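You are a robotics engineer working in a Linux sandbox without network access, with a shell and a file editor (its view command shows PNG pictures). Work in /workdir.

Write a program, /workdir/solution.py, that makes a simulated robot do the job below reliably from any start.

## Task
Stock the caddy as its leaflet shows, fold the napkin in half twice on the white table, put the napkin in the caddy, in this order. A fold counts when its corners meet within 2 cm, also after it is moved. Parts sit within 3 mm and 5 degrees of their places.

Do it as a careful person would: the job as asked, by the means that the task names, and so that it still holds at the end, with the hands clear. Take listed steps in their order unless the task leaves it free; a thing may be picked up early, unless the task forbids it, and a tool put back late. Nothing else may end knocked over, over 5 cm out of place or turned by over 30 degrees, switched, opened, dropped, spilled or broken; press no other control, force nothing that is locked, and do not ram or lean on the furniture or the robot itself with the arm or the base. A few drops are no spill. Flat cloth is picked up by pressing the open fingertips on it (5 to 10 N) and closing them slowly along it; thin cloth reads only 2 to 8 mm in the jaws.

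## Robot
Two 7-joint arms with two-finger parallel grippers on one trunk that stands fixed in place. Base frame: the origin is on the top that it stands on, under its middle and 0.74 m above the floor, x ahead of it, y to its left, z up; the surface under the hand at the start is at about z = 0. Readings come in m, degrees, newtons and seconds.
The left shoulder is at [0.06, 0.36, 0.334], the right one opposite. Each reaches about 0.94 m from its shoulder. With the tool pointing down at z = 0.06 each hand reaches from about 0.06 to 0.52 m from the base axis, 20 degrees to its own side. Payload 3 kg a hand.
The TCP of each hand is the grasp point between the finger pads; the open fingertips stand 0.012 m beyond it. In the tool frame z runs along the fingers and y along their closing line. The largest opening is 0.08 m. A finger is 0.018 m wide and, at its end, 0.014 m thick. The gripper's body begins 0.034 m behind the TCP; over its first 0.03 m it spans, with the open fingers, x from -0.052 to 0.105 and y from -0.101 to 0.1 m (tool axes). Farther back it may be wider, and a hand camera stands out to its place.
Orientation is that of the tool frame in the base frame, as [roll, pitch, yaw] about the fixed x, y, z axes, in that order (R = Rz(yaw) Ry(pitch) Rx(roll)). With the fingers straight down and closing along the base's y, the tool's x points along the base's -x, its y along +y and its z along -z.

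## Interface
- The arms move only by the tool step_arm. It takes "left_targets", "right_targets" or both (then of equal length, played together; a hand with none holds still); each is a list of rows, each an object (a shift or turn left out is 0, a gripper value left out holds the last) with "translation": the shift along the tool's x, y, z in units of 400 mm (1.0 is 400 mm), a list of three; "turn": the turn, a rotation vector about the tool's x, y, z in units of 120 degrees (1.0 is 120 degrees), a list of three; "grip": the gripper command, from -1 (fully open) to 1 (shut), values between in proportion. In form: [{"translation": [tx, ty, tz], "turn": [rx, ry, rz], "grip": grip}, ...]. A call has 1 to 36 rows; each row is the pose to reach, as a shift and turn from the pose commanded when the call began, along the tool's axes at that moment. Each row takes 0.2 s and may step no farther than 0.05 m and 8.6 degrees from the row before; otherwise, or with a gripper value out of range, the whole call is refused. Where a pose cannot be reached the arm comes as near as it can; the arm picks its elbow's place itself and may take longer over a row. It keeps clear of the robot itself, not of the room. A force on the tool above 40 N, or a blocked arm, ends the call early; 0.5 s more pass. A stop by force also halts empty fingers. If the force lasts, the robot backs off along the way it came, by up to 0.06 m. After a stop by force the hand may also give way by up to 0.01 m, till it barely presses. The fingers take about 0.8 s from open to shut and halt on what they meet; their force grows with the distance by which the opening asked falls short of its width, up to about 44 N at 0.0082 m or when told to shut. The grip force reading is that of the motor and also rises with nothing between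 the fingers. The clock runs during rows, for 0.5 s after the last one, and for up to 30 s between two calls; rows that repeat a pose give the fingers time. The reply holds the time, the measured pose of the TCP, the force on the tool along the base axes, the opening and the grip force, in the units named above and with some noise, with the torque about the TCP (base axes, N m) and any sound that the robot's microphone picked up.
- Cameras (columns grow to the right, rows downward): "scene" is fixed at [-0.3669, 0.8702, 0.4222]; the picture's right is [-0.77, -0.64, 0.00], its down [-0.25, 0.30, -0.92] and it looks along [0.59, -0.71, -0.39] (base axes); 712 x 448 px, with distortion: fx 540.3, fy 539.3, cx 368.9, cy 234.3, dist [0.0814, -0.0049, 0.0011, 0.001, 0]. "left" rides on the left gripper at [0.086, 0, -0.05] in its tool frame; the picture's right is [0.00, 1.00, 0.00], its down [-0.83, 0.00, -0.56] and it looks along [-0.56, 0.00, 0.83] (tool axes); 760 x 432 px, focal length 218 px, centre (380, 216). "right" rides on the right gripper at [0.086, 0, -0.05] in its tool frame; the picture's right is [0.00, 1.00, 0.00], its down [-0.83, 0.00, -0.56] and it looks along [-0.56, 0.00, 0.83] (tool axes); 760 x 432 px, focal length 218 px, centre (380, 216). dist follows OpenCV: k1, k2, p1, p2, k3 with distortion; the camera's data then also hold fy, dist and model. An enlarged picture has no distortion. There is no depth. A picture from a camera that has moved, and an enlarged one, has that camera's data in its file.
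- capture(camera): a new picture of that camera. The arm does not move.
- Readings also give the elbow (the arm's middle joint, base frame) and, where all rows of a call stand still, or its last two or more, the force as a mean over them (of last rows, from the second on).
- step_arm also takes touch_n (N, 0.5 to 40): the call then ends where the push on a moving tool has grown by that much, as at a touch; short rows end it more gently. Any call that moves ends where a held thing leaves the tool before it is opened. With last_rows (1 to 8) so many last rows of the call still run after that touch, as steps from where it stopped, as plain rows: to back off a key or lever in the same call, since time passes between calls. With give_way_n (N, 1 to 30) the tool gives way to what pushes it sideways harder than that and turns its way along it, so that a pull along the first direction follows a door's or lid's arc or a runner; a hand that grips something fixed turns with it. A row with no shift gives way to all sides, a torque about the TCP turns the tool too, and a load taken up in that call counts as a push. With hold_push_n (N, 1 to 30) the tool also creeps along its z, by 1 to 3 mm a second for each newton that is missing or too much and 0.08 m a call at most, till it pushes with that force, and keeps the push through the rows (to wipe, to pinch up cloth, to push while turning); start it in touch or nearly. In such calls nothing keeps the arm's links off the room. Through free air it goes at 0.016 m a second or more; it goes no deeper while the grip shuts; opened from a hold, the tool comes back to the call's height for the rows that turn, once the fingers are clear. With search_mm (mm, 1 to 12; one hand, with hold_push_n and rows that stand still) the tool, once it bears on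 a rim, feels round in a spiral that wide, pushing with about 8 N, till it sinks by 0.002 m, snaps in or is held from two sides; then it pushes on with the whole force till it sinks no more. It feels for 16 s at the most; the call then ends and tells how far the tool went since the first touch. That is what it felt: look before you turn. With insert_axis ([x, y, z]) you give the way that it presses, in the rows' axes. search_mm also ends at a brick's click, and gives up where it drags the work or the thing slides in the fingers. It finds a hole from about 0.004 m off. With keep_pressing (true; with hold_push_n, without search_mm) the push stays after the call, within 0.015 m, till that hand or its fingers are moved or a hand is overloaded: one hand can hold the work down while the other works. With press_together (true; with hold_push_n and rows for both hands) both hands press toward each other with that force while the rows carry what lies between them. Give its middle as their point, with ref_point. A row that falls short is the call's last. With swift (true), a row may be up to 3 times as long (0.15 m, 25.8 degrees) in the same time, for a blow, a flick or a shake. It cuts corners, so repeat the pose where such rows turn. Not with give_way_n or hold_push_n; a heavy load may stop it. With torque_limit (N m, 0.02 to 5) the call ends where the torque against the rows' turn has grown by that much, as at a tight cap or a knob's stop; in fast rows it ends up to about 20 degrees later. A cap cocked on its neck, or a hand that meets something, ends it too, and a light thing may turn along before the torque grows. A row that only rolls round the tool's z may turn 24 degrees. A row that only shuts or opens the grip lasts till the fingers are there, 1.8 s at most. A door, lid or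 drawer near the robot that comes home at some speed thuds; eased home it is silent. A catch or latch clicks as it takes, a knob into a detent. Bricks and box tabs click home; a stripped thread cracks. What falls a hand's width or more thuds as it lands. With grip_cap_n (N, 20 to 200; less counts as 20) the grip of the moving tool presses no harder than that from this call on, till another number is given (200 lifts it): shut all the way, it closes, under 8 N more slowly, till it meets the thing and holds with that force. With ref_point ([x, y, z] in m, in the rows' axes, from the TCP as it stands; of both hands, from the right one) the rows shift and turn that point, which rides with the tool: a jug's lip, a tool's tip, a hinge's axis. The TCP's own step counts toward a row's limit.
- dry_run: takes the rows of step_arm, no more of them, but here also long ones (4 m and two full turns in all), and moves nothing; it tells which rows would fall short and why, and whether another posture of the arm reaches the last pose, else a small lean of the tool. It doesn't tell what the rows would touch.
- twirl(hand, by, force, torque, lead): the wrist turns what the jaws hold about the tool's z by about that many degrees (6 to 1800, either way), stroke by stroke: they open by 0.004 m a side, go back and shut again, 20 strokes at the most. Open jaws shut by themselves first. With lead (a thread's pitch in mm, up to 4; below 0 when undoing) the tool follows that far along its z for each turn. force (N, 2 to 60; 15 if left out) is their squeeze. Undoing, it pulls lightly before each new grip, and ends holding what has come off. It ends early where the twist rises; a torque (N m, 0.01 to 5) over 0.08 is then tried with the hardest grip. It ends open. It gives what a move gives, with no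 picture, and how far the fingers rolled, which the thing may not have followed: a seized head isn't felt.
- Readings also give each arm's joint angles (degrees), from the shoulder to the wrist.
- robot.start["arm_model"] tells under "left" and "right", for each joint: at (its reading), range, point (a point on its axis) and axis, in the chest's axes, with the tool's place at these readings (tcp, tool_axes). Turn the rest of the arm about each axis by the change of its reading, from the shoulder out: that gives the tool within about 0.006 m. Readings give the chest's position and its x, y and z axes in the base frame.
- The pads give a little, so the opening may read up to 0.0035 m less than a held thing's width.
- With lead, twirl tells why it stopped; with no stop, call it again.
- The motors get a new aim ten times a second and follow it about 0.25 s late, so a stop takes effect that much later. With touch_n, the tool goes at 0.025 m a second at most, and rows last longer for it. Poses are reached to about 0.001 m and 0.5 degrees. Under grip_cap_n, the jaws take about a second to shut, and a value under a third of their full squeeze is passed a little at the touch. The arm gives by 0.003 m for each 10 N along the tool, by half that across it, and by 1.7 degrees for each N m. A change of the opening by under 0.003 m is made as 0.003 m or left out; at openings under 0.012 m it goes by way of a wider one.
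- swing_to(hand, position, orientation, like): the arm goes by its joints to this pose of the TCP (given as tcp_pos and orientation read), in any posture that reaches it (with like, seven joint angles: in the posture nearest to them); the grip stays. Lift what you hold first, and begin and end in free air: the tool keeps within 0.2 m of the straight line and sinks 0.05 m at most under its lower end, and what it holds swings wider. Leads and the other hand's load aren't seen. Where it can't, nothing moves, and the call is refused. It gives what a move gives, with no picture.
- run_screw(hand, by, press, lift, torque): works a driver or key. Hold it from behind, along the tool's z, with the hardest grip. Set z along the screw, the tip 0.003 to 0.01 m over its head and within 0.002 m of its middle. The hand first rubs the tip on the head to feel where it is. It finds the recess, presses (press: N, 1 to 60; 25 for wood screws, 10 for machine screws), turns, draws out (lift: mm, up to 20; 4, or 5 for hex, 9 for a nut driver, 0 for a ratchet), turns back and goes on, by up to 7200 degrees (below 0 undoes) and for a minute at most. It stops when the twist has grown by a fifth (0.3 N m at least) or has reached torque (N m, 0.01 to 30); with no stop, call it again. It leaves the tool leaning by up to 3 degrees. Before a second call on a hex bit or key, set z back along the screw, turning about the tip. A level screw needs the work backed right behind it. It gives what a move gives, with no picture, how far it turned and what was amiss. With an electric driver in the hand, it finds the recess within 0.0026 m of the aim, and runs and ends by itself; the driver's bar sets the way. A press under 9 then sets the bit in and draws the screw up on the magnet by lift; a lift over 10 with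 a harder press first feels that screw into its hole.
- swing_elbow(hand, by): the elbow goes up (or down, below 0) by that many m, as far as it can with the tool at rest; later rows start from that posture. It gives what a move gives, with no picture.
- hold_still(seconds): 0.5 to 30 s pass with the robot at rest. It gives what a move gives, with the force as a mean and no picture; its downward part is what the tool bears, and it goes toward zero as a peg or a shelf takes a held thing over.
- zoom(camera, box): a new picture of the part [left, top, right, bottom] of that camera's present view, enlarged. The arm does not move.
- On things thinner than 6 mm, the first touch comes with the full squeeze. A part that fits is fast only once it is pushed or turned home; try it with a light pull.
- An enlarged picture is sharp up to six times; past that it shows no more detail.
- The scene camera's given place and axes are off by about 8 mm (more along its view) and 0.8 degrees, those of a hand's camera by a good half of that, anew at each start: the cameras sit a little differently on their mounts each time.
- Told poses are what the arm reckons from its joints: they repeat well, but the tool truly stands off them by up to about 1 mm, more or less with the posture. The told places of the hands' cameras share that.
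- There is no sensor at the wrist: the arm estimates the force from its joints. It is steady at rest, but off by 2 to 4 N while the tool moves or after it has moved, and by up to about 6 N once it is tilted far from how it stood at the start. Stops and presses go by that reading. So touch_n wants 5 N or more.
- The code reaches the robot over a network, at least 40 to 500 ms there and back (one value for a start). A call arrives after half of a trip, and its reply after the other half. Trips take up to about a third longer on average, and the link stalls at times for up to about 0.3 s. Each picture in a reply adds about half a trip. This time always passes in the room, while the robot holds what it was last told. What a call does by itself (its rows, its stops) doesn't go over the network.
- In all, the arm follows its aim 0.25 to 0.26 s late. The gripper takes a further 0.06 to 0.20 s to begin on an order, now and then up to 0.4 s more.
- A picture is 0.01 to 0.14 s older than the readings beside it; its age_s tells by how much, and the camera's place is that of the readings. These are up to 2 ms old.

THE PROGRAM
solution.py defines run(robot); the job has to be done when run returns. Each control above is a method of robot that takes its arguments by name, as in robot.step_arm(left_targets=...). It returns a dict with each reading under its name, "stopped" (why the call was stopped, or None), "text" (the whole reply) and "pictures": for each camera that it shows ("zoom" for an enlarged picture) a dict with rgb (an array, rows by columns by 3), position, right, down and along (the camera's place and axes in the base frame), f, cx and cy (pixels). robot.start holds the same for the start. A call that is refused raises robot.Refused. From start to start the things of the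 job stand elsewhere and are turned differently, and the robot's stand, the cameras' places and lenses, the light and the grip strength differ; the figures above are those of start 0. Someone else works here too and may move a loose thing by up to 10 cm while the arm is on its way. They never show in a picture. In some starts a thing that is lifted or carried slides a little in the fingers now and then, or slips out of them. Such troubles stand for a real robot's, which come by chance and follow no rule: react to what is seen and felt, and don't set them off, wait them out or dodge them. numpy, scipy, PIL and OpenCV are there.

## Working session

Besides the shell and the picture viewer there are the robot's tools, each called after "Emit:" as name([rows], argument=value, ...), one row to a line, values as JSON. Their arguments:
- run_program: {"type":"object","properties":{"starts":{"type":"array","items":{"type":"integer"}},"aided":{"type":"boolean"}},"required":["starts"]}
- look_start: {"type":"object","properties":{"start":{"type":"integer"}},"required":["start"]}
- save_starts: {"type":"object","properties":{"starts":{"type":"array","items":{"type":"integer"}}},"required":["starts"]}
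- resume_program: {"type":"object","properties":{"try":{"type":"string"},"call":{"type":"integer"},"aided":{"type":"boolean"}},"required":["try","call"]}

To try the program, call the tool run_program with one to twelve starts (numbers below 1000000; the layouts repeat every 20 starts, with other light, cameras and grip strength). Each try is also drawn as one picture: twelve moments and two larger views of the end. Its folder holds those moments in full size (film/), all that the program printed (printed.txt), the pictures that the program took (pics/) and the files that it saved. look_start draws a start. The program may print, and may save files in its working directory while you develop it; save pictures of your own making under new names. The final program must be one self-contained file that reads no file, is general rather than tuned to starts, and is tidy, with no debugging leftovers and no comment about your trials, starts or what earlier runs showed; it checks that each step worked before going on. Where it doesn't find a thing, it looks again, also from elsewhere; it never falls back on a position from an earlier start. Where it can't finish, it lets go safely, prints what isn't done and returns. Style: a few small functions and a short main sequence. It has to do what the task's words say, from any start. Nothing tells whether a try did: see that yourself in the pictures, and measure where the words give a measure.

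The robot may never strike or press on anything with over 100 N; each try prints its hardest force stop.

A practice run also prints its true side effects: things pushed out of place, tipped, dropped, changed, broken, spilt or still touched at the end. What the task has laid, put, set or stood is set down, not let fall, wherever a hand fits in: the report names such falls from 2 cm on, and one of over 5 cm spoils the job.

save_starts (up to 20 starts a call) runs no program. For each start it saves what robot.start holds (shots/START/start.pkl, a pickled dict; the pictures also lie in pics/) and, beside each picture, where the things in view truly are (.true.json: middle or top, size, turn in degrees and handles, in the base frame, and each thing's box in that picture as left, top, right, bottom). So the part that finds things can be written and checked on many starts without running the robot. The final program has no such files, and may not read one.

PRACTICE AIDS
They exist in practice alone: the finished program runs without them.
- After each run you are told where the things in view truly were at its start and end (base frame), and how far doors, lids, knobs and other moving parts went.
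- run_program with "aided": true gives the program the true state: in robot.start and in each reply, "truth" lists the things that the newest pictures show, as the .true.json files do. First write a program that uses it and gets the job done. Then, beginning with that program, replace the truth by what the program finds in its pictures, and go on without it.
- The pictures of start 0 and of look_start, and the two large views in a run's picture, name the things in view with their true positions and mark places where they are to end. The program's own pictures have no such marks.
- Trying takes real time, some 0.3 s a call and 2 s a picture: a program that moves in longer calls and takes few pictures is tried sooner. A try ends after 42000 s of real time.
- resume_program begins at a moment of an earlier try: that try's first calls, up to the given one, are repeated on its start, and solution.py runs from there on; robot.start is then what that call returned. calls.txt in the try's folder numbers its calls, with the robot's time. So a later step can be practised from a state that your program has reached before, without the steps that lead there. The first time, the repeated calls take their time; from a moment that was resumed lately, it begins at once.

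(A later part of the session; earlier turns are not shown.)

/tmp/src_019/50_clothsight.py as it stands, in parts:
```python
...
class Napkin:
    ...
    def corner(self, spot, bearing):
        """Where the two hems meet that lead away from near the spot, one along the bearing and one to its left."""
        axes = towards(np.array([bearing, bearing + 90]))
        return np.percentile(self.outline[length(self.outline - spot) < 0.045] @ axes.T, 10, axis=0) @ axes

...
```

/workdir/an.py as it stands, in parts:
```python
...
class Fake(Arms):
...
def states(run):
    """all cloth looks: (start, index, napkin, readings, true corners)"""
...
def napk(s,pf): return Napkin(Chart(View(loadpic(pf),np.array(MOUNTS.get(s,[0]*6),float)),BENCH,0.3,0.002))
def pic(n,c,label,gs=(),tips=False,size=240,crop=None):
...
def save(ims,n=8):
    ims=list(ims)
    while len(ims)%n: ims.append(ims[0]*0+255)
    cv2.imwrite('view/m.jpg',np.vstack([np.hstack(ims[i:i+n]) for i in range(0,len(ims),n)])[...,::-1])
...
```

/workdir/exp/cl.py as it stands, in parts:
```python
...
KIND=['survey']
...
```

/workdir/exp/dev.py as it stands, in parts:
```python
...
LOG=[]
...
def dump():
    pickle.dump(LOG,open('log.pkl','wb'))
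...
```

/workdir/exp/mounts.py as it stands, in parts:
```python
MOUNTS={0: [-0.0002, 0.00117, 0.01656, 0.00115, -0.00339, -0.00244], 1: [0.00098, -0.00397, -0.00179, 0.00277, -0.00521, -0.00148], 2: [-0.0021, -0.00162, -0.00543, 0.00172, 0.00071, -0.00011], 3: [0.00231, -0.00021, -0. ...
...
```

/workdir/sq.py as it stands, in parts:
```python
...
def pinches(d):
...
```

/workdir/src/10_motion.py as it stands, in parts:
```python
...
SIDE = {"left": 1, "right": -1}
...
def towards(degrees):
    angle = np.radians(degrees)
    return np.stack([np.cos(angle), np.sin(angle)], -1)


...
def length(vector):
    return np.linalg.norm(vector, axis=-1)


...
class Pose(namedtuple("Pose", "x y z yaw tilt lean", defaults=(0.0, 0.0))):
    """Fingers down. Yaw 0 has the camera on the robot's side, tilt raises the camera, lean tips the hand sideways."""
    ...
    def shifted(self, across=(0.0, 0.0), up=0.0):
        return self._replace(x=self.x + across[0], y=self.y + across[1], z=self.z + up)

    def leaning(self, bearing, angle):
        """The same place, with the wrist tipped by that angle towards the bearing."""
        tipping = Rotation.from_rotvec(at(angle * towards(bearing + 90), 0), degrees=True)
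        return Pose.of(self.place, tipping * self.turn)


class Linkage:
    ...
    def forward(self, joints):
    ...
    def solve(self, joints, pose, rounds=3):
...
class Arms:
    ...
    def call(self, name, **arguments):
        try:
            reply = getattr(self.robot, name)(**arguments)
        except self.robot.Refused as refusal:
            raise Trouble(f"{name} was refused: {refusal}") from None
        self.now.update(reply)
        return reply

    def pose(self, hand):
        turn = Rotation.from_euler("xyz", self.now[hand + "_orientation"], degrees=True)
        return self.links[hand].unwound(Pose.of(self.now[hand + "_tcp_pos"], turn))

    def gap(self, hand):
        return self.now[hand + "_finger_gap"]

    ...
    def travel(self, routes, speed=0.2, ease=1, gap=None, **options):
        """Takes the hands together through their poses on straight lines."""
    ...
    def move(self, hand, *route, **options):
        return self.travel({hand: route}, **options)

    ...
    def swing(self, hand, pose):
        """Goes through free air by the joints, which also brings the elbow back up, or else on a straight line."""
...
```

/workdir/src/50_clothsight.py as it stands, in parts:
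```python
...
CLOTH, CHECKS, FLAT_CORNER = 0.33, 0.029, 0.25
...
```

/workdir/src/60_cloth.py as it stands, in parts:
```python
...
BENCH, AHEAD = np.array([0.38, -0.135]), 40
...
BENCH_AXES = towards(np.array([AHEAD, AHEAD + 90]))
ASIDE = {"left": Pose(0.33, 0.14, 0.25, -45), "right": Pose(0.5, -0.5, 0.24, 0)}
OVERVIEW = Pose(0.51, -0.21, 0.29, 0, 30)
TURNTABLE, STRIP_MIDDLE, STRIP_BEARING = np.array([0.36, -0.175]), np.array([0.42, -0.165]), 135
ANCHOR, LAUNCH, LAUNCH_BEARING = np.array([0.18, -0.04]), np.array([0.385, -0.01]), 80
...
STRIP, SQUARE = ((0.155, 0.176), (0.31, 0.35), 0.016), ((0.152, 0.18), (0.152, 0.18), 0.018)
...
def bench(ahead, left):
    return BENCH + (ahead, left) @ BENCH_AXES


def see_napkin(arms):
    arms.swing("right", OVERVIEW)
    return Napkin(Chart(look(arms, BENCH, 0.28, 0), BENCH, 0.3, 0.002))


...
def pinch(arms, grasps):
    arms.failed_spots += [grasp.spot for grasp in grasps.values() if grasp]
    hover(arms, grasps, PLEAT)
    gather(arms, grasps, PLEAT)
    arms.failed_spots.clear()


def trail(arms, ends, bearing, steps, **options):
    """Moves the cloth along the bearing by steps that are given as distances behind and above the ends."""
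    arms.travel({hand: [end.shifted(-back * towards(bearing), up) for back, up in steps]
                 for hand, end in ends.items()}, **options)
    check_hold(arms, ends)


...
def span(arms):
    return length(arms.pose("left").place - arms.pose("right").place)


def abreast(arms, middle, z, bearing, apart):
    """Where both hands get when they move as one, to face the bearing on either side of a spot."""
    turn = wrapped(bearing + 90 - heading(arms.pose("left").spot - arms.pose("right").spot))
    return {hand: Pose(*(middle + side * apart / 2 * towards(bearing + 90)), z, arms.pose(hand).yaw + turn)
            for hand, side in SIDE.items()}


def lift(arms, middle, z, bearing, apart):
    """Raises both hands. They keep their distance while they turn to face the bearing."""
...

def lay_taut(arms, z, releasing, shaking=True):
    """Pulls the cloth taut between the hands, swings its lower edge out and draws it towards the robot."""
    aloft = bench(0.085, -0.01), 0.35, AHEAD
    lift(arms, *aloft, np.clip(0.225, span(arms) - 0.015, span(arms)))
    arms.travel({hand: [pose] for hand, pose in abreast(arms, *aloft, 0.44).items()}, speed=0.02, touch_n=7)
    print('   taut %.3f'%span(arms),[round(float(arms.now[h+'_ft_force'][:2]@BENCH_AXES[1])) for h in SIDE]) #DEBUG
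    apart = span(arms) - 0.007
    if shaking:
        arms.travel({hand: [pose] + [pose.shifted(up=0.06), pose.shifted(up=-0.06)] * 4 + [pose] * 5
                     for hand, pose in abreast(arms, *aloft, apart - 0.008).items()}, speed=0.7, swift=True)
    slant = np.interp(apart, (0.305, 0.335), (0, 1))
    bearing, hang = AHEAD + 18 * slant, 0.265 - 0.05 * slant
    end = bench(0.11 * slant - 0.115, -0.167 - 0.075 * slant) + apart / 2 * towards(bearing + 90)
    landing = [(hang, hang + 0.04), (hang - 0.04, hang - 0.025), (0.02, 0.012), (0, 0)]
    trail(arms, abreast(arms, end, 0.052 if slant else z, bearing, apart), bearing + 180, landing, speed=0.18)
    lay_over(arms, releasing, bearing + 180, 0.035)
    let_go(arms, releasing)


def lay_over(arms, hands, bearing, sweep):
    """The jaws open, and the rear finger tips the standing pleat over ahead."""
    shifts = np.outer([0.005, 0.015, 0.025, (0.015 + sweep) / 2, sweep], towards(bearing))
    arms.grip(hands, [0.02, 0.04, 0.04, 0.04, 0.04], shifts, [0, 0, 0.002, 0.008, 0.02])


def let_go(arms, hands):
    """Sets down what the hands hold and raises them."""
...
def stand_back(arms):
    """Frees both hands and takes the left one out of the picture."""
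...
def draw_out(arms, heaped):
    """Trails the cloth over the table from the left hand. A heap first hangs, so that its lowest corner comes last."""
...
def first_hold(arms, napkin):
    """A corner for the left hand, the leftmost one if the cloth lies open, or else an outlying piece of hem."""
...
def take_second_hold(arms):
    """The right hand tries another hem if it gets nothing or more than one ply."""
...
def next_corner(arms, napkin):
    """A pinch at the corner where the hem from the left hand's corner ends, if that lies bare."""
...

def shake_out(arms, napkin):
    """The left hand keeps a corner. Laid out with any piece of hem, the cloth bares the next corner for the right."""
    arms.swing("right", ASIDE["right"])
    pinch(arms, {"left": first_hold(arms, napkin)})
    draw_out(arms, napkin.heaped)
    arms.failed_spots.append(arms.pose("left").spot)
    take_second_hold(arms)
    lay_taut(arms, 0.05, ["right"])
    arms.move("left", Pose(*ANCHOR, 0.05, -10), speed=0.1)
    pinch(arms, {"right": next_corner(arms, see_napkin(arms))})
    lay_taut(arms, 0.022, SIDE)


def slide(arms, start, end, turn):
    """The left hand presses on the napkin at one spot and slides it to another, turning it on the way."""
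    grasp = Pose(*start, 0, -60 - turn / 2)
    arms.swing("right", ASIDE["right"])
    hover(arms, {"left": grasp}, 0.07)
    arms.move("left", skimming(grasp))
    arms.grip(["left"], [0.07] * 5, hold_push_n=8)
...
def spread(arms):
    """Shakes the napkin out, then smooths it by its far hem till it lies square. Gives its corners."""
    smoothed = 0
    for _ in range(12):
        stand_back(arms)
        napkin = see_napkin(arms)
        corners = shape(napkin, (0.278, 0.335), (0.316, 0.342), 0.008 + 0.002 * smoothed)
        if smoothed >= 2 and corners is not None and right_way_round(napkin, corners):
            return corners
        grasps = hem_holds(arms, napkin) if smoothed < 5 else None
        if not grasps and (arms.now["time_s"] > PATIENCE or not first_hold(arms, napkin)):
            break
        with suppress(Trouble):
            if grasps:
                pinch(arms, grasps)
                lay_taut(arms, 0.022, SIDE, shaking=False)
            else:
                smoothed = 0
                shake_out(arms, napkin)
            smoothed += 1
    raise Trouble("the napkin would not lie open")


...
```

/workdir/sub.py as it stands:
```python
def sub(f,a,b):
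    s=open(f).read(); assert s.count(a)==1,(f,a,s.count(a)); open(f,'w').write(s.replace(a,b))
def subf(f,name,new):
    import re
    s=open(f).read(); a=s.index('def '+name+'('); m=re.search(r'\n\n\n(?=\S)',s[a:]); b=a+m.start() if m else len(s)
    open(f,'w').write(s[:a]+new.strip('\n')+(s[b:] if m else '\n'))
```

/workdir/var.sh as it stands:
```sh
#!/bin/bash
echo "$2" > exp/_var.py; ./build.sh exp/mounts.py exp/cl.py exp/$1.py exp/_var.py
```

View /workdir/view/m.jpg

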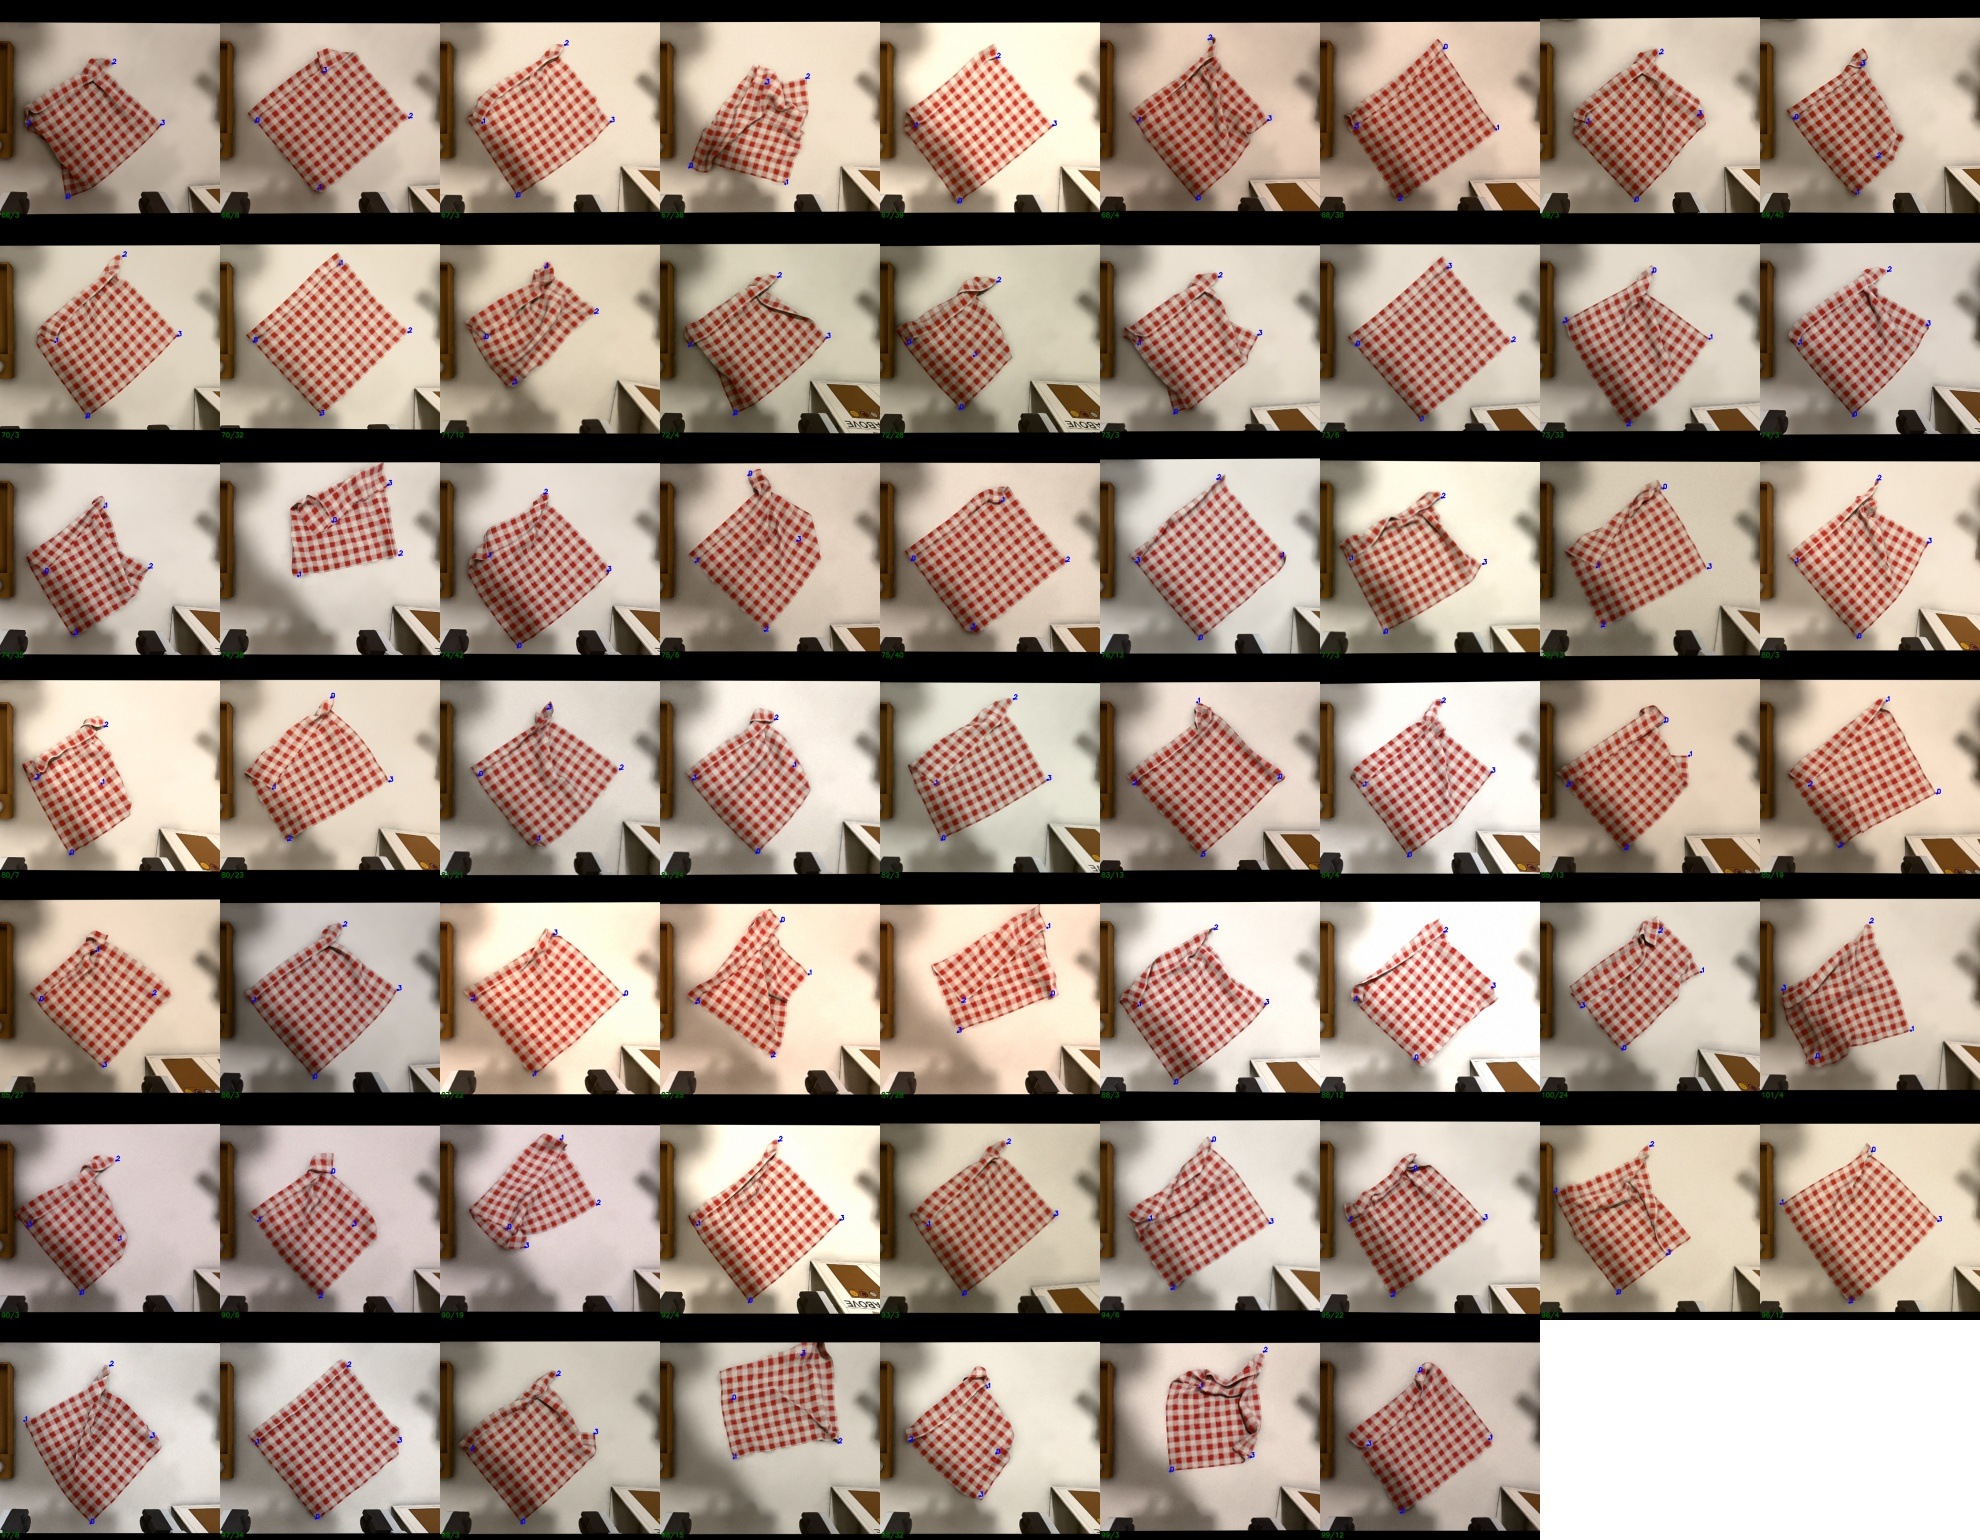

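```bash
cd /workdir && sed -n '/MOUNT/,$p' runs/112_start90/printed.txt | head -14 | cut -c1-140; sed -n 196,204p runs/112_start90/calls.txt; python3 - <<'E'
from sub import *
sub('src/60_cloth.py','def lay_taut(arms, z, releasing, shaking=True):','def lay_taut(arms, z, releasing, shaking=True, untwist=0):')
sub('src/60_cloth.py','''    apart = span(arms) - 0.007
''','''    apart = span(arms) - 0.007
    if untwist:
        slack = abreast(arms, *aloft, apart)
        slack["left"] = slack["left"]._replace(yaw=slack["left"].yaw - untwist)
        arms.travel({hand: [pose] for hand, pose in slack.items()})
''')
E
cat > exp/w2.py <<'E'
def main(a):
    global CAP
    CAP=a.now['time_s']+120; a.mount=np.array(MOUNTS[ST]); KIND[0]='spread'
    a.call('hold_still',seconds=0.5); print(a.pose('left'),a.pose('right'),a.gap('left'),a.gap('right'))
    lay_taut(a,0.022,SIDE,untwist=U)
    stand_back(a); see_napkin(a)
E
./var.sh w2 "ST=90; U=170"
```

```text
MOUNT [-0.0026, 0.00093, 0.00613, 0.0025, -0.00156, -0.00056] 270.9
   T spread [[-153, -157], [-57, -116], [95, -76], [-89, -47]] z [4 1 1 6] open 0.22 top 0.069
   A0.22 275.0
   pinch ('left', [51, -66], -155, 0, 0.0021, 32) 292
   T spread [[71, -92], [161, 7], [147, 314], [28, 75]] z [ 1 10 66  5] open 0.37 top 0.079
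   A0.38 305.8
   pinch ('right', [148, 41], 31, 0, 0.0024, 32) 318
   taut 0.251 [-5, 4]
   T spread [[-52, -198], [-113, -69], [-117, 233], [132, 73]] z [ 1  2 27  6] open 0.6 top 0.048
   A0.63 341.7
   pinch ('right', [99, 80], 98, 0, 0.0021, 28) 354
   taut 0.242 [-4, 4]
   T spread [[124, -210], [78, -34], [-92, 100], [-110, -200]] z [ 1 19  1  2] open 0.54 top 0.033
   A0.56 379.6
196 346.5 s step_arm
197 347.4 s step_arm
198 351.6 s step_arm
199 353.7 s step_arm
200 360.3 s step_arm
201 362.1 s step_arm
202 365.6 s step_arm
203 369.6 s step_arm
204 371.4 s step_arm
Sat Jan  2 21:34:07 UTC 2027
```

Emit:
resume_program(try="112_start90", call=199, aided=true)

```text
start 90: the program ran to its end; ended at 364 s after 4 calls; force stops 0; side effects: tc napkin is still touched; picture: runs/114_start90/film.png
truly, at the start (base frame, m): white salt shaker middle [0.402, -0.447, 0.04], turned 90.0 degrees; black pepper shaker middle [0.402, -0.52, 0.04], turned 90.0 degrees; hot sauce bottle middle [0.402, -0.593, 0.064], turned -90.0 degrees; honey pot middle [0.328, -0.56, 0.031], turned 90.0 degrees; honey pot lid middle [0.328, -0.48, 0.021], turned 90.0 degrees; steel shaker cap middle [0.254, -0.447, 0.014], turned 90.0 degrees; steel shaker cap middle [0.254, -0.52, 0.014], turned 90.0 degrees; black sauce cap middle [0.254, -0.593, 0.015], turned 90.0 degrees; napkin middle [0.411, -0.239, 0.024], its own corners [[0.364, -0.354, 0.004], [0.411, -0.261, 0.001], [0.502, -0.132, 0.001], [0.342, -0.228, 0.006]], 22% lying open; white table top [0.365, -0.085, 0.0], turned -90.0 degrees; caddy top [0.328, -0.52, 0.006], turned -90.0 degrees; wooden table caddy middle [0.357, -0.52, 0.011], turned -90.0 degrees; leaflet middle [0.64, 0.301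, 0.133], turned -91.0 degrees
truly, at the end (base frame, m): white salt shaker middle [0.477, -0.432, 0.04], turned 91.0 degrees; black pepper shaker middle [0.478, -0.49, 0.04], turned 89.0 degrees; honey pot middle [0.478, -0.606, 0.031], turned 90.0 degrees; honey pot lid middle [0.479, -0.607, 0.065], turned 90.0 degrees; napkin middle [0.444, -0.117, 0.233], its own corners [[0.507, -0.235, 0.059], [0.421, -0.1, 0.119], [0.355, 0.037, 0.325], [0.541, -0.177, 0.322]], 16% lying open; white table top [0.365, -0.085, 0.0], turned -90.0 degrees
```

```bash
cd /workdir; cut -c1-250 runs/114_start90/printed.txt | grep -v '^[. ]*$'; python3 - <<'E'
import pickle
L=pickle.load(open('runs/114_start90/log.pkl','rb'))
print(L[-1][2]['text'][:900])
E
```

```text
Pose(x=0.18, y=-0.0397, z=0.0502, yaw=np.float64(-10.099999999999994), tilt=np.float64(-1.2722218725854067e-14), lean=np.float64(0.0)) Pose(x=0.4043, y=-0.0104, z=0.0147, yaw=np.float64(97.9), tilt=np.float64(0.09999999999999377), lean=np.float64(0.1
   taut 0.242 [-4, 3]
   elbow left [163, 29, -121, 130, 26, 68, -40]
TROUBLE the left arm cannot make a move safely
EXC Trouble('the left arm cannot make a move safely') [('run', 1420), ('main', 1485), ('lay_taut', 1001), ('travel', 197), ('prepare', 188)]
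real 64.55254244804382 21:48:35
time_s: 364.2
left_tcp_pos: [0.3726, 0.0047, 0.351]
left_orientation: [179.7, 0.3, 112.3]
left_ft_force: [1.5, -2.9, 2.3]
left_torque: [0.02, -0.4, -0.03]
left_finger_gap: 0.0021
left_grasp_force: 31.2
left_joint angles: [162.8, 28.8, -121.0, 129.9, 26.3, 67.7, -39.8]
left_elbow: [-0.0289, 0.2589, 0.6311]
left hand out of reach, approached as far as the arm can: row 1
right_tcp_pos: [0.5277, -0.1802, 0.3499]
right_orientation: [179.8, 0.0, -139.3]
right_ft_force: [-2.6, 2.1, -0.9]
right_torque: [-0.03, 0.11, -0.13]
right_finger_gap: 0.0021
right_grasp_force: 27.2
right_joint angles: [16.7, -8.6, 4.1, 125.8, 0.9, 62.9, -20.3]
right_elbow: [0.091, -0.345, 0.659]
chest position: [-0.0002, -0.0, 0.3338]
chest axes: [[1.0, 0.0, 0.0], [0.0, 1.0, 0.0], [0.0, 0.0, 1.0]]
```

```bash
cd /workdir && python3 - <<'E'
from an import *
L=pickle.load(open('runs/114_start90/log.pkl','rb'))
for n,kw,now in L: print(n,now['left_joint angles'],now['left_elbow'])
a=Fake(L[2][2]); p=a.pose('left'); j=np.array(a.now['left_joint angles'])
for y in range(0,181,15):
    j=LK['left'].solve(j,p._replace(yaw=p.yaw-y)); print(y,np.round(j),np.round(LK['left'].forward(j)[3][3],3))
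E
```

```text
hold_still [81.8, 16.3, -6.6, 151.5, 8.6, 12.4, 56.9] [0.093, 0.196, 0.614]
step_arm [151.0, 37.4, -113.1, 127.2, 35.5, 73.0, -46.4] [-0.049, 0.2129, 0.6049]
step_arm [151.0, 41.4, -114.2, 128.6, 38.7, 74.6, -49.2] [-0.064, 0.2049, 0.593]
swing_elbow [162.8, 28.8, -121.0, 129.9, 26.3, 67.7, -39.8] [-0.0289, 0.2589, 0.6311]
0 [ 151.   41. -114.  129.   39.   75.  -49.] [-0.06  0.2   0.59]
15 [ 153.   38. -115.  129.   36.   73.  -62.] [-0.06  0.22  0.6 ]
30 [ 156.   35. -117.  129.   33.   71.  -75.] [-0.05  0.23  0.61]
45 [ 158.   32. -118.  130.   31.   70.  -88.] [-0.04  0.24  0.62]
60 [ 161.   30. -120.  130.   28.   68. -101.] [-0.03  0.25  0.63]
75 [ 164.   28. -122.  130.   26.   67. -114.] [-0.02  0.26  0.64]
90 [ 167.   25. -124.  130.   23.   67. -127.] [-0.02  0.27  0.64]
105 [ 170.   24. -127.  130.   21.   66. -141.] [-0.01  0.28  0.64]
120 [ 173.   22. -129.  130.   19.   66. -154.] [-0.    0.29  0.65]
135 [ 176.   21. -131.  130.   18.   65. -168.] [0.   0.29 0.65]
150 [ 178.   20. -134.  130.   16.   65. -182.] [0.01 0.3  0.65]
165 [ 181.   19. -136.  130.   15.   65. -196.] [0.01 0.3  0.65]
180 [ 183.   18. -138.  130.   14.   65. -210.] [0.02 0.31 0.65]
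```

```bash
cd /workdir && python3 - <<'E'
from sub import *
sub('src/60_cloth.py','arms.move("left", Pose(*ANCHOR, 0.05, -10), speed=0.1)','arms.move("left", Pose(*ANCHOR, 0.05, -10).leaning(90, 10), speed=0.1)')
E
cat > exp/w2.py <<'E'
def main(a):
    global CAP
    CAP=a.now['time_s']+120; a.mount=np.array(MOUNTS[ST]); KIND[0]='spread'
    a.move('left',a.pose('left').leaning(90,10))
    lay_taut(a,0.022,SIDE,untwist=U)
    stand_back(a); see_napkin(a)
    for n,kw,now in LOG: print(n,now['left_joint angles'],'reach' in now['text'])
E
./var.sh w2 "ST=90; U=170"
```

```text
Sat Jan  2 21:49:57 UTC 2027
```

Emit:
resume_program(try="112_start90", call=199, aided=true)

```text
start 90: the program ran to its end; ended at 386 s after 11 calls; force stops 0; side effects: none; picture: runs/115_start90/film.png
truly, at the start (base frame, m): white salt shaker middle [0.402, -0.447, 0.04], turned 90.0 degrees; black pepper shaker middle [0.402, -0.52, 0.04], turned 90.0 degrees; hot sauce bottle middle [0.402, -0.593, 0.064], turned -90.0 degrees; honey pot middle [0.328, -0.56, 0.031], turned 90.0 degrees; honey pot lid middle [0.328, -0.48, 0.021], turned 90.0 degrees; steel shaker cap middle [0.254, -0.447, 0.014], turned 90.0 degrees; steel shaker cap middle [0.254, -0.52, 0.014], turned 90.0 degrees; black sauce cap middle [0.254, -0.593, 0.015], turned 90.0 degrees; napkin middle [0.411, -0.239, 0.024], its own corners [[0.364, -0.354, 0.004], [0.411, -0.261, 0.001], [0.502, -0.132, 0.001], [0.342, -0.228, 0.006]], 22% lying open; white table top [0.365, -0.085, 0.0], turned -90.0 degrees; caddy top [0.328, -0.52, 0.006], turned -90.0 degrees; wooden table caddy middle [0.357, -0.52, 0.011], turned -90.0 degrees; leaflet middle [0.64, 0.301, 0.133], turned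 -91.0 degrees
truly, at the end (base frame, m): white salt shaker middle [0.477, -0.432, 0.04], turned 91.0 degrees; black pepper shaker middle [0.478, -0.49, 0.04], turned 89.0 degrees; hot sauce bottle middle [0.478, -0.548, 0.064], turned -90.0 degrees; honey pot middle [0.478, -0.606, 0.031], turned 90.0 degrees; honey pot lid middle [0.479, -0.607, 0.065], turned 90.0 degrees; steel shaker cap middle [0.477, -0.432, 0.072], turned 90.0 degrees; steel shaker cap middle [0.478, -0.49, 0.072], turned 88.0 degrees; black sauce cap middle [0.478, -0.548, 0.115], turned 90.0 degrees; napkin middle [0.406, -0.187, 0.003], its own corners [[0.63, -0.224, 0.001], [0.413, 0.025, 0.001], [0.246, -0.228, 0.001], [0.431, -0.352, 0.002]], 76% lying open; white table top [0.365, -0.085, 0.0], turned -90.0 degrees; caddy top [0.329, -0.52, 0.006], turned -90.0 degrees; blue shorts middle [0.334, 0.352, 0.04], its own corners (two of the hem, then the upper outer ends) [[0.391, 0.168, 0.034], [0.407, 0.186, 0.042], [0.487, 0.3, 0.033], [0.487, 0.289, 0.042]], the middle of its top edge [0.495, 0.48, 0.048], 33% lying open; folded beige shorts middle [0.346, 0.325, 0.024], turned -89.0 degrees; folded grey shorts middle [0.338, 0.322, 0.008], turned -91.0 degrees; leaflet middle [0.64, 0.301, 0.133], turned -91.0 degrees; wooden table caddy middle [0.358, -0.52, 0.011], turned -90.0 degrees
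```

```bash
cd /workdir; cut -c1-250 runs/115_start90/printed.txt | grep -v '^[. ]*$'; cat > u24.py <<'E'
from an import *
ims=[]
for spec in sys.argv[1:]:
    run,*sel=spec.split(':')
    for s,j,k,pf,now,c in states(run):
        if k=='hang1' or sel and not(s==int(sel[0]) and (len(sel)==1 or j==int(sel[1]))): continue
        ims.append(pic(napk(s,pf),c,f'{run} {s}/{j}',size=400))
save(ims,min(5,len(ims)))
E
python3 u24.py 112:90:2 112:90:3 115
```

```text
   taut 0.242 [-4, 4]
   T spread [[134, -229], [128, 101], [-162, 15], [-100, -199]] z [1 1 1 2] open 0.76 top 0.027
step_arm [65.5, 17.1, 10.7, 156.0, 19.4, -2.6, 46.1] False
step_arm [61.5, -12.1, -12.4, 129.3, -2.5, 62.6, -16.8] False
step_arm [61.2, -14.0, -12.1, 131.3, -2.9, 61.9, -16.6] False
step_arm [78.0, -14.5, -27.6, 130.0, -7.5, 62.8, -182.4] False
step_arm [78.6, -13.7, -28.2, 129.2, -7.5, 63.5, -182.6] False
step_arm [87.5, 33.9, -15.4, 124.5, 21.3, 23.5, -182.2] False
step_arm [90.7, 32.7, -15.8, 122.9, 19.0, 27.1, -176.6] False
step_arm [91.0, 15.2, -25.1, 130.4, 10.9, 36.7, -179.0] False
swing_to [39.3, -29.2, -0.3, 160.8, 0.1, 48.2, -5.9] False
swing_to [39.3, -29.2, -0.3, 160.8, 0.1, 48.3, -5.9] False
zoom [39.3, -29.2, -0.3, 160.8, 0.1, 48.3, -5.9] False
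real 141.8996286392212 21:52:46
```

View /workdir/view/m.jpg

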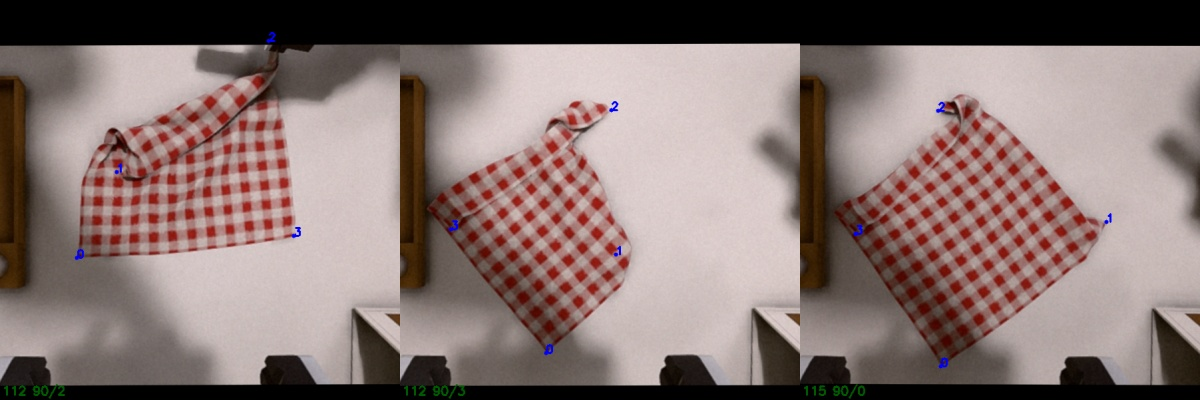

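```bash
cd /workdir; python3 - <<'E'
from sub import *
f='src/60_cloth.py'
subf(f,'lay_taut','''def pull_taut(arms):
    """Lifts the cloth and parts the hands till they feel it, then slackens a little."""
    lift(arms, *ALOFT, np.clip(0.225, span(arms) - 0.015, span(arms)))
    hold_apart(arms, 0.44, speed=0.02, touch_n=7)
    print('   taut %.3f'%span(arms),[round(float(arms.now[h+'_ft_force'][:2]@BENCH_AXES[1])) for h in SIDE]) #DEBUG
    hold_apart(arms, span(arms) - 0.007)


def shake(arms):
    arms.travel({hand: [pose] + [pose.shifted(up=0.06), pose.shifted(up=-0.06)] * 4 + [pose] * 5
                 for hand, pose in abreast(arms, *ALOFT, span(arms) - 0.008).items()}, speed=0.7, swift=True)
    hold_apart(arms, span(arms) + 0.008)


def lay_out(arms, z, releasing):
    """Swings the cloth's lower edge out and draws it towards the robot. A wide hold lands high and aslant."""
    apart = span(arms)
    slant = np.interp(apart, (0.305, 0.335), (0, 1))
    bearing, hang = AHEAD + 18 * slant, 0.265 - 0.05 * slant
    end = bench(0.11 * slant - 0.115, -0.167 - 0.075 * slant) + apart / 2 * towards(bearing + 90)
    landing = [(hang, hang + 0.04), (hang - 0.04, hang - 0.025), (0.02, 0.012), (0, 0)]
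    trail(arms, abreast(arms, end, 0.052 if slant else z, bearing, apart), bearing + 180, landing, speed=0.18)
    lay_over(arms, releasing, bearing + 180, 0.035)
    let_go(arms, releasing)
''')
sub(f,'''def pull_taut(arms):''','''def hold_apart(arms, apart, **options):
    arms.travel({hand: [pose] for hand, pose in abreast(arms, *ALOFT, apart).items()}, **options)


def pull_taut(arms):''')
sub(f,'''TURNTABLE, STRIP''','''ALOFT = BENCH + (0.085, -0.01) @ BENCH_AXES, 0.35, AHEAD
TURNTABLE, STRIP''')
subf(f,'shake_out','''def shake_out(arms, napkin):
    """The left hand keeps a corner. Laid out with any piece of hem, the cloth bares the next corner for the right.
    Raising that corner turns the cloth over, and the left hand turns after it so as not to wring it."""
    arms.swing("right", ASIDE["right"])
    pinch(arms, {"left": first_hold(arms, napkin)})
    draw_out(arms, napkin.heaped)
    arms.failed_spots.append(arms.pose("left").spot)
    take_second_hold(arms)
    pull_taut(arms)
    shake(arms)
    lay_out(arms, 0.05, ["right"])
    arms.move("left", Pose(*ANCHOR, 0.05, -10).leaning(90, 10), speed=0.1)
    pinch(arms, {"right": next_corner(arms, see_napkin(arms))})
    pull_taut(arms)
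    if span(arms) > 0.23:
        arms.move("left", arms.pose("left")._replace(yaw=AHEAD - 255))
    shake(arms)
    lay_out(arms, 0.022, SIDE)
''')
sub(f,'''                lay_taut(arms, 0.022, SIDE, shaking=False)
''','''                pull_taut(arms)
                lay_out(arms, 0.022, SIDE)
''')
E
cat u10.py; python3 u10.py 108 109 112 | cut -c1-150 | head -130
```

```text
from an import *
# table of shake-outs
for run in sys.argv[1].split(','):
  S=states(run)
  for st in sorted({s[0] for s in S}):
    if st==87: continue
    d=f'runs/{run}_start{st}'
    M=[m for m in pickle.load(open(d+'/meta.pkl','rb')) if m[1]!='survey']; P=pinches(d); line=[]
    for s,j,k,pf,now,c in S:
        if s!=st or c is None: continue
        if k not in('spread','hang1'): continue
        if k=='hang1': line.append('FOLD@%.0f\n      '%now['time_s']); continue
        nx=M[j+1][0] if j+1<len(M) else 1e9
        ps=[(h,g) for i,h,g,gap in P if M[j][0]<=i<nx]; a=Fake(now)
        def near(g): D=length(c[:,:2]-g.spot); return f'{D.argmin()}:{1000*D.min():.0f}'
        hs={h for h,g in ps}
        if a.gap('left')>0.03:
            if hs=={'left','right'}: line.append('H')
            elif hs=={'left'}:
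                try: A=napk(s,pf).area/CLOTH**2
                except Trouble: A=0
                line.append('| L(%.2f %s)'%(A,near(ps[0][1])))
        elif length(a.pose('left').spot-ANCHOR)<0.01: line.append('N(%s)'%(near(ps[0][1]) if ps else '--'))
        else: line.append('r(%s)'%(near(ps[0][1]) if ps else '--'))
    print(st,' '.join(line))
66 | L(0.21 2:45) r(0:97) N(1:36) H H | L(0.70 3:44) r(1:107) N(0:34) H H H H FOLD@724
       | L(0.19 3:29) r(0:96) r(1:18) N(0:35)
67 | L(0.21 2:46) r(1:72) N(1:40) H H FOLD@418
       | L(0.16 1:63) r(3:37) N(2:41) | L(0.37 3:39) r(0:66) N(--) | L(0.62 0:59) r(--) r(--) | L(0.27 3:45) r(0:27) N(0:31) | L(0.62 2:39) r(0:138) N
      
68 | L(0.22 2:45) r(3:48) r(1:44) N(1:37) H H H H FOLD@495
       | L(0.17 1:16) r(1:47) N(3:38) H H H FOLD@904
       | L(0.27 0:165) r(--) r(--) | L(0.21 3:40) r(0:32)
69 | L(0.21 2:46) r(0:95) N(1:25) H H FOLD@453
       | L(0.17 1:102) r(--) r(--) | L(0.19 1:88) r(--) r(--) | L(0.26 0:12) r(--) r(--) | L(0.16 2:58) r(2:24) r(3:103) N(--) | L(0.44 3:28) r(0:78) 
70 | L(0.21 2:46) r(1:133) N(1:39) H H FOLD@408
       | L(0.19 0:42) r(--) r(--) | L(0.19 1:32) r(0:75) N(0:36) H H H H FOLD@946
       | L(0.26 0:134) r(1:84) r(3:28)
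71 | L(0.21 2:46) r(1:104) r(3:104) N(--) | L(0.32 3:65) r(--) r(--) | L(0.26 1:49) r(0:14) N(0:25) H H H H FOLD@631
       | L(0.13 3:53) r(--) r(--) | L(0.16 0:23) r(--) r(--) | L(0.19 3:36) r(--) r(--) | L(0.12 1:49) r(--) r(--) | L(0.20 3:39) r(1:79) N(2:41)
72 | L(0.21 2:45) r(3:93) r(3:56) N(1:35) H H FOLD@552
       | L(0.20 2:47) r(1:36) N(3:34) | L(0.56 1:75) r(--) r(--) | L(0.33 3:8) r(0:80) N(--) | L(0.31 0:36) r(3:123) N(--)
73 | L(0.21 2:46) r(3:39) N(1:32) | L(0.67 3:35) r(1:98) N(0:37) H H FOLD@453
       | L(0.19 0:50) r(3:81) N(3:42) | L(0.44 0:39) r(1:34) N(3:32) H H FOLD@914
      
74 | L(0.21 2:46) r(3:35) N(1:38) H H H H FOLD@482
       | L(0.15 1:62) r(3:51) r(--) | L(0.25 2:79) r(--) r(--) | L(0.24 0:57) r(3:99) N(0:68) | L(0.61 3:57) r(0:102) N(2:41) | L(0.57 2:43) r(1:91) r
75 | L(0.21 2:44) r(3:59) N(--) | L(0.34 0:36) r(2:93) N(3:31) H H H H H FOLD@566
       | L(0.19 2:43) r(--) r(--) | L(0.21 2:44) r(3:55) r(3:11) N(1:35) | L(0.54 1:20) r(3:92) N(0:34) H H
76 | L(0.21 2:46) r(1:108) N(--) | L(0.32 0:36) r(1:100) N(3:27) | L(0.37 0:69) r(2:49) N(1:43) | L(0.43 2:37) r(3:89) r(1:14) N(3:34) H H FOLD@659
       | L(0.22 2:42) r(0:93) N(--) | L(0.57 1:77) r(--) r(--) | L(0.30 2:63) r(3:73) N(--) | L(0.60 0:15) r(1:90)
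77 | L(0.21 2:47) r(1:80) N(1:39) H H FOLD@481
       | L(0.22 1:54) r(2:66) N(2:49) | L(0.48 3:32) r(0:59) N(2:44) | L(0.36 3:40) r(1:65) N(0:33)
```

```bash
cd /workdir && cat > u25.py <<'E'
from an import *
R=[]
for run in sys.argv[1:]:
  S=states(run)
  for st in sorted({s[0] for s in S}):
    if st==87: continue
    d=f'runs/{run}_start{st}'; L=pickle.load(open(d+'/log.pkl','rb'))
    M=[m for m in pickle.load(open(d+'/meta.pkl','rb')) if m[1]!='survey']; P=pinches(d); cur=None
    for s,j,k,pf,now,c in S:
        if s!=st or c is None or k!='spread': continue
        nx=M[j+1][0] if j+1<len(M) else 1e9
        ps=[(h,g) for i,h,g,gap in P if M[j][0]<=i<nx]; a=Fake(now); hs={h for h,g in ps}
        if a.gap('left')>0.03:
            try: n=napk(s,pf)
            except Trouble: continue
            if cur: cur['end']=n.area/CLOTH**2; R.append(cur); cur=None
            if hs=={'left'}: cur=dict(s=s,j=j,A=n.area/CLOTH**2,d=1000*length(c[:,:2]-ps[0][1].spot).min(),u=1000*(ps[0][1].spot-n.middle)@BENCH_AXES[1],v=1000*(ps[0][1].spot-n.middle)@BENCH_AXES[0],stage=0,gap=0)
        elif cur:
            cur['gap']=1000*a.gap('left')
            cur['stage']=max(cur['stage'],(4 if ps else 3) if length(a.pose('left').spot-ANCHOR)<0.01 else 2 if ps else 1)
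pickle.dump(R,open('view/R.pkl','wb'))
def show(name,f):
    X=[r for r in R if f(r)]
    print(f'{name:28s} n={len(X):3d} stages',[sum(r['stage']==k for r in X) for k in range(5)],'good',sum(r['end']>0.65 for r in X))
show('first',lambda r:r['j']==0)
for lo,hi in((0,.27),(.27,.4),(.4,.53)):
    show(f'A {lo}-{hi} corner',lambda r:r['j'] and lo<r['A']<hi and r['d']<55)
    show(f'A {lo}-{hi} hem',lambda r:r['j'] and lo<r['A']<hi and r['d']>=55)
show('heap gap<2.4',lambda r:r['j'] and r['A']<.53 and 0<r['gap']<2.45)
show('heap gap>2.4',lambda r:r['j'] and r['A']<.53 and r['gap']>2.45)
show('open left',lambda r:r['A']>.53 and r['u']>0)
show('open right',lambda r:r['A']>.53 and r['u']<0)
for r in R:
    if r['A']>.53: print({k:round(v,2) if k in('A','end','gap') else round(v) for k,v in r.items()})
E
python3 u25.py 108 109 112
```

```text
first                        n= 33 stages [0, 1, 1, 7, 24] good 21
A 0-0.27 corner              n= 27 stages [0, 10, 1, 3, 13] good 4
A 0-0.27 hem                 n= 11 stages [0, 6, 1, 2, 2] good 0
A 0.27-0.4 corner            n= 22 stages [1, 1, 0, 4, 16] good 8
A 0.27-0.4 hem               n= 10 stages [0, 4, 0, 4, 2] good 0
A 0.4-0.53 corner            n= 14 stages [0, 0, 0, 3, 11] good 6
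A 0.4-0.53 hem               n=  2 stages [0, 0, 0, 2, 0] good 1
heap gap<2.4                 n= 55 stages [0, 5, 1, 11, 38] good 18
heap gap>2.4                 n= 30 stages [0, 16, 1, 7, 6] good 1
open left                    n= 16 stages [0, 2, 0, 4, 10] good 7
open right                   n= 17 stages [0, 9, 1, 1, 6] good 2
{'s': 66, 'j': 5, 'A': 0.7, 'd': 44, 'u': 85, 'v': 138, 'stage': 4, 'gap': 2.0, 'end': 0.87}
{'s': 67, 'j': 30, 'A': 0.62, 'd': 59, 'u': -114, 'v': -77, 'stage': 1, 'gap': 2.2, 'end': 0.27}
{'s': 67, 'j': 36, 'A': 0.62, 'd': 39, 'u': 154, 'v': -23, 'stage': 4, 'gap': 2.2, 'end': 0.85}
{'s': 72, 'j': 28, 'A': 0.56, 'd': 75, 'u': 55, 'v': 112, 'stage': 1, 'gap': 2.0, 'end': 0.33}
{'s': 73, 'j': 3, 'A': 0.67, 'd': 35, 'u': 127, 'v': 78, 'stage': 4, 'gap': 2.0, 'end': 0.91}
{'s': 74, 'j': 35, 'A': 0.61, 'd': 57, 'u': -81, 'v': 108, 'stage': 4, 'gap': 1.9, 'end': 0.57}
{'s': 74, 'j': 38, 'A': 0.57, 'd': 43, 'u': 39, 'v': 126, 'stage': 4, 'gap': 1.9, 'end': 0.84}
{'s': 75, 'j': 37, 'A': 0.54, 'd': 20, 'u': 47, 'v': 113, 'stage': 4, 'gap': 1.7, 'end': 0.89}
{'s': 76, 'j': 37, 'A': 0.57, 'd': 77, 'u': -33, 'v': -110, 'stage': 1, 'gap': 2.0, 'end': 0.3}
{'s': 79, 'j': 4, 'A': 0.65, 'd': 66, 'u': 50, 'v': 107, 'stage': 3, 'gap': 1.9, 'end': 0.5}
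{'s': 80, 'j': 4, 'A': 0.83, 'd': 42, 'u': 144, 'v': 115, 'stage': 4, 'gap': 1.9, 'end': 0.58}
{'s': 80, 'j': 7, 'A': 0.58, 'd': 102, 'u': 33, 'v': 130, 'stage': 1, 'gap': 1.9, 'end': 0.33}
{'s': 81, 'j': 21, 'A': 0.76, 'd': 35, 'u': 154, 'v': 85, 'stage': 4, 'gap': 2.2, 'end': 0.67}
{'s': 81, 'j': 24, 'A': 0.67, 'd': 73, 'u': -47, 'v': 135, 'stage': 3, 'gap': 2.2, 'end': 0.56}
{'s': 81, 'j': 27, 'A': 0.56, 'd': 35, 'u': 116, 'v': 36, 'stage': 3, 'gap': 1.8, 'end': 0.49}
{'s': 85, 'j': 13, 'A': 0.69, 'd': 60, 'u': 121, 'v': -23, 'stage': 4, 'gap': 1.8, 'end': 0.28}
{'s': 90, 'j': 3, 'A': 0.56, 'd': 48, 'u': -68, 'v': 132, 'stage': 4, 'gap': 2.1, 'end': 0.66}
{'s': 90, 'j': 9, 'A': 0.69, 'd': 40, 'u': -79, 'v': 143, 'stage': 1, 'gap': 1.8, 'end': 0.33}
{'s': 90, 'j': 19, 'A': 0.56, 'd': 36, 'u': 89, 'v': 111, 'stage': 4, 'gap': 2.1, 'end': 0.5}
{'s': 90, 'j': 31, 'A': 0.6, 'd': 41, 'u': -167, 'v': -65, 'stage': 1, 'gap': 2.1, 'end': 0.27}
{'s': 95, 'j': 3, 'A': 0.68, 'd': 69, 'u': 100, 'v': 35, 'stage': 3, 'gap': 1.5, 'end': 0.44}
{'s': 95, 'j': 10, 'A': 0.59, 'd': 76, 'u': -67, 'v': -117, 'stage': 1, 'gap': 2.1, 'end': 0.26}
{'s': 95, 'j': 19, 'A': 0.54, 'd': 38, 'u': 54, 'v': 108, 'stage': 4, 'gap': 2.7, 'end': 0.74}
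{'s': 96, 'j': 8, 'A': 0.81, 'd': 35, 'u': -139, 'v': 116, 'stage': 4, 'gap': 2.2, 'end': 0.88}
{'s': 97, 'j': 34, 'A': 0.89, 'd': 73, 'u': -151, 'v': 68, 'stage': 2, 'gap': 2.2, 'end': 0.3}
{'s': 98, 'j': 4, 'A': 0.76, 'd': 39, 'u': -117, 'v': 122, 'stage': 4, 'gap': 2.0, 'end': 0.53}
{'s': 98, 'j': 9, 'A': 0.68, 'd': 60, 'u': -59, 'v': 142, 'stage': 1, 'gap': 1.8, 'end': 0.4}
{'s': 98, 'j': 15, 'A': 0.71, 'd': 40, 'u': -171, 'v': 10, 'stage': 1, 'gap': 1.8, 'end': 0.33}
{'s': 98, 'j': 26, 'A': 0.56, 'd': 112, 'u': 88, 'v': -67, 'stage': 3, 'gap': 2.2, 'end': 0.29}
{'s': 98, 'j': 33, 'A': 0.56, 'd': 52, 'u': -91, 'v': 99, 'stage': 4, 'gap': 2.0, 'end': 0.47}
{'s': 99, 'j': 3, 'A': 0.59, 'd': 33, 'u': -154, 'v': 18, 'stage': 1, 'gap': 2.1, 'end': 0.3}
{'s': 100, 'j': 11, 'A': 0.66, 'd': 66, 'u': -124, 'v': 101, 'stage': 4, 'gap': 2.1, 'end': 0.5}
{'s': 100, 'j': 18, 'A': 0.58, 'd': 12, 'u': -66, 'v': -112, 'stage': 1, 'gap': 2.4, 'end': 0.26}
```

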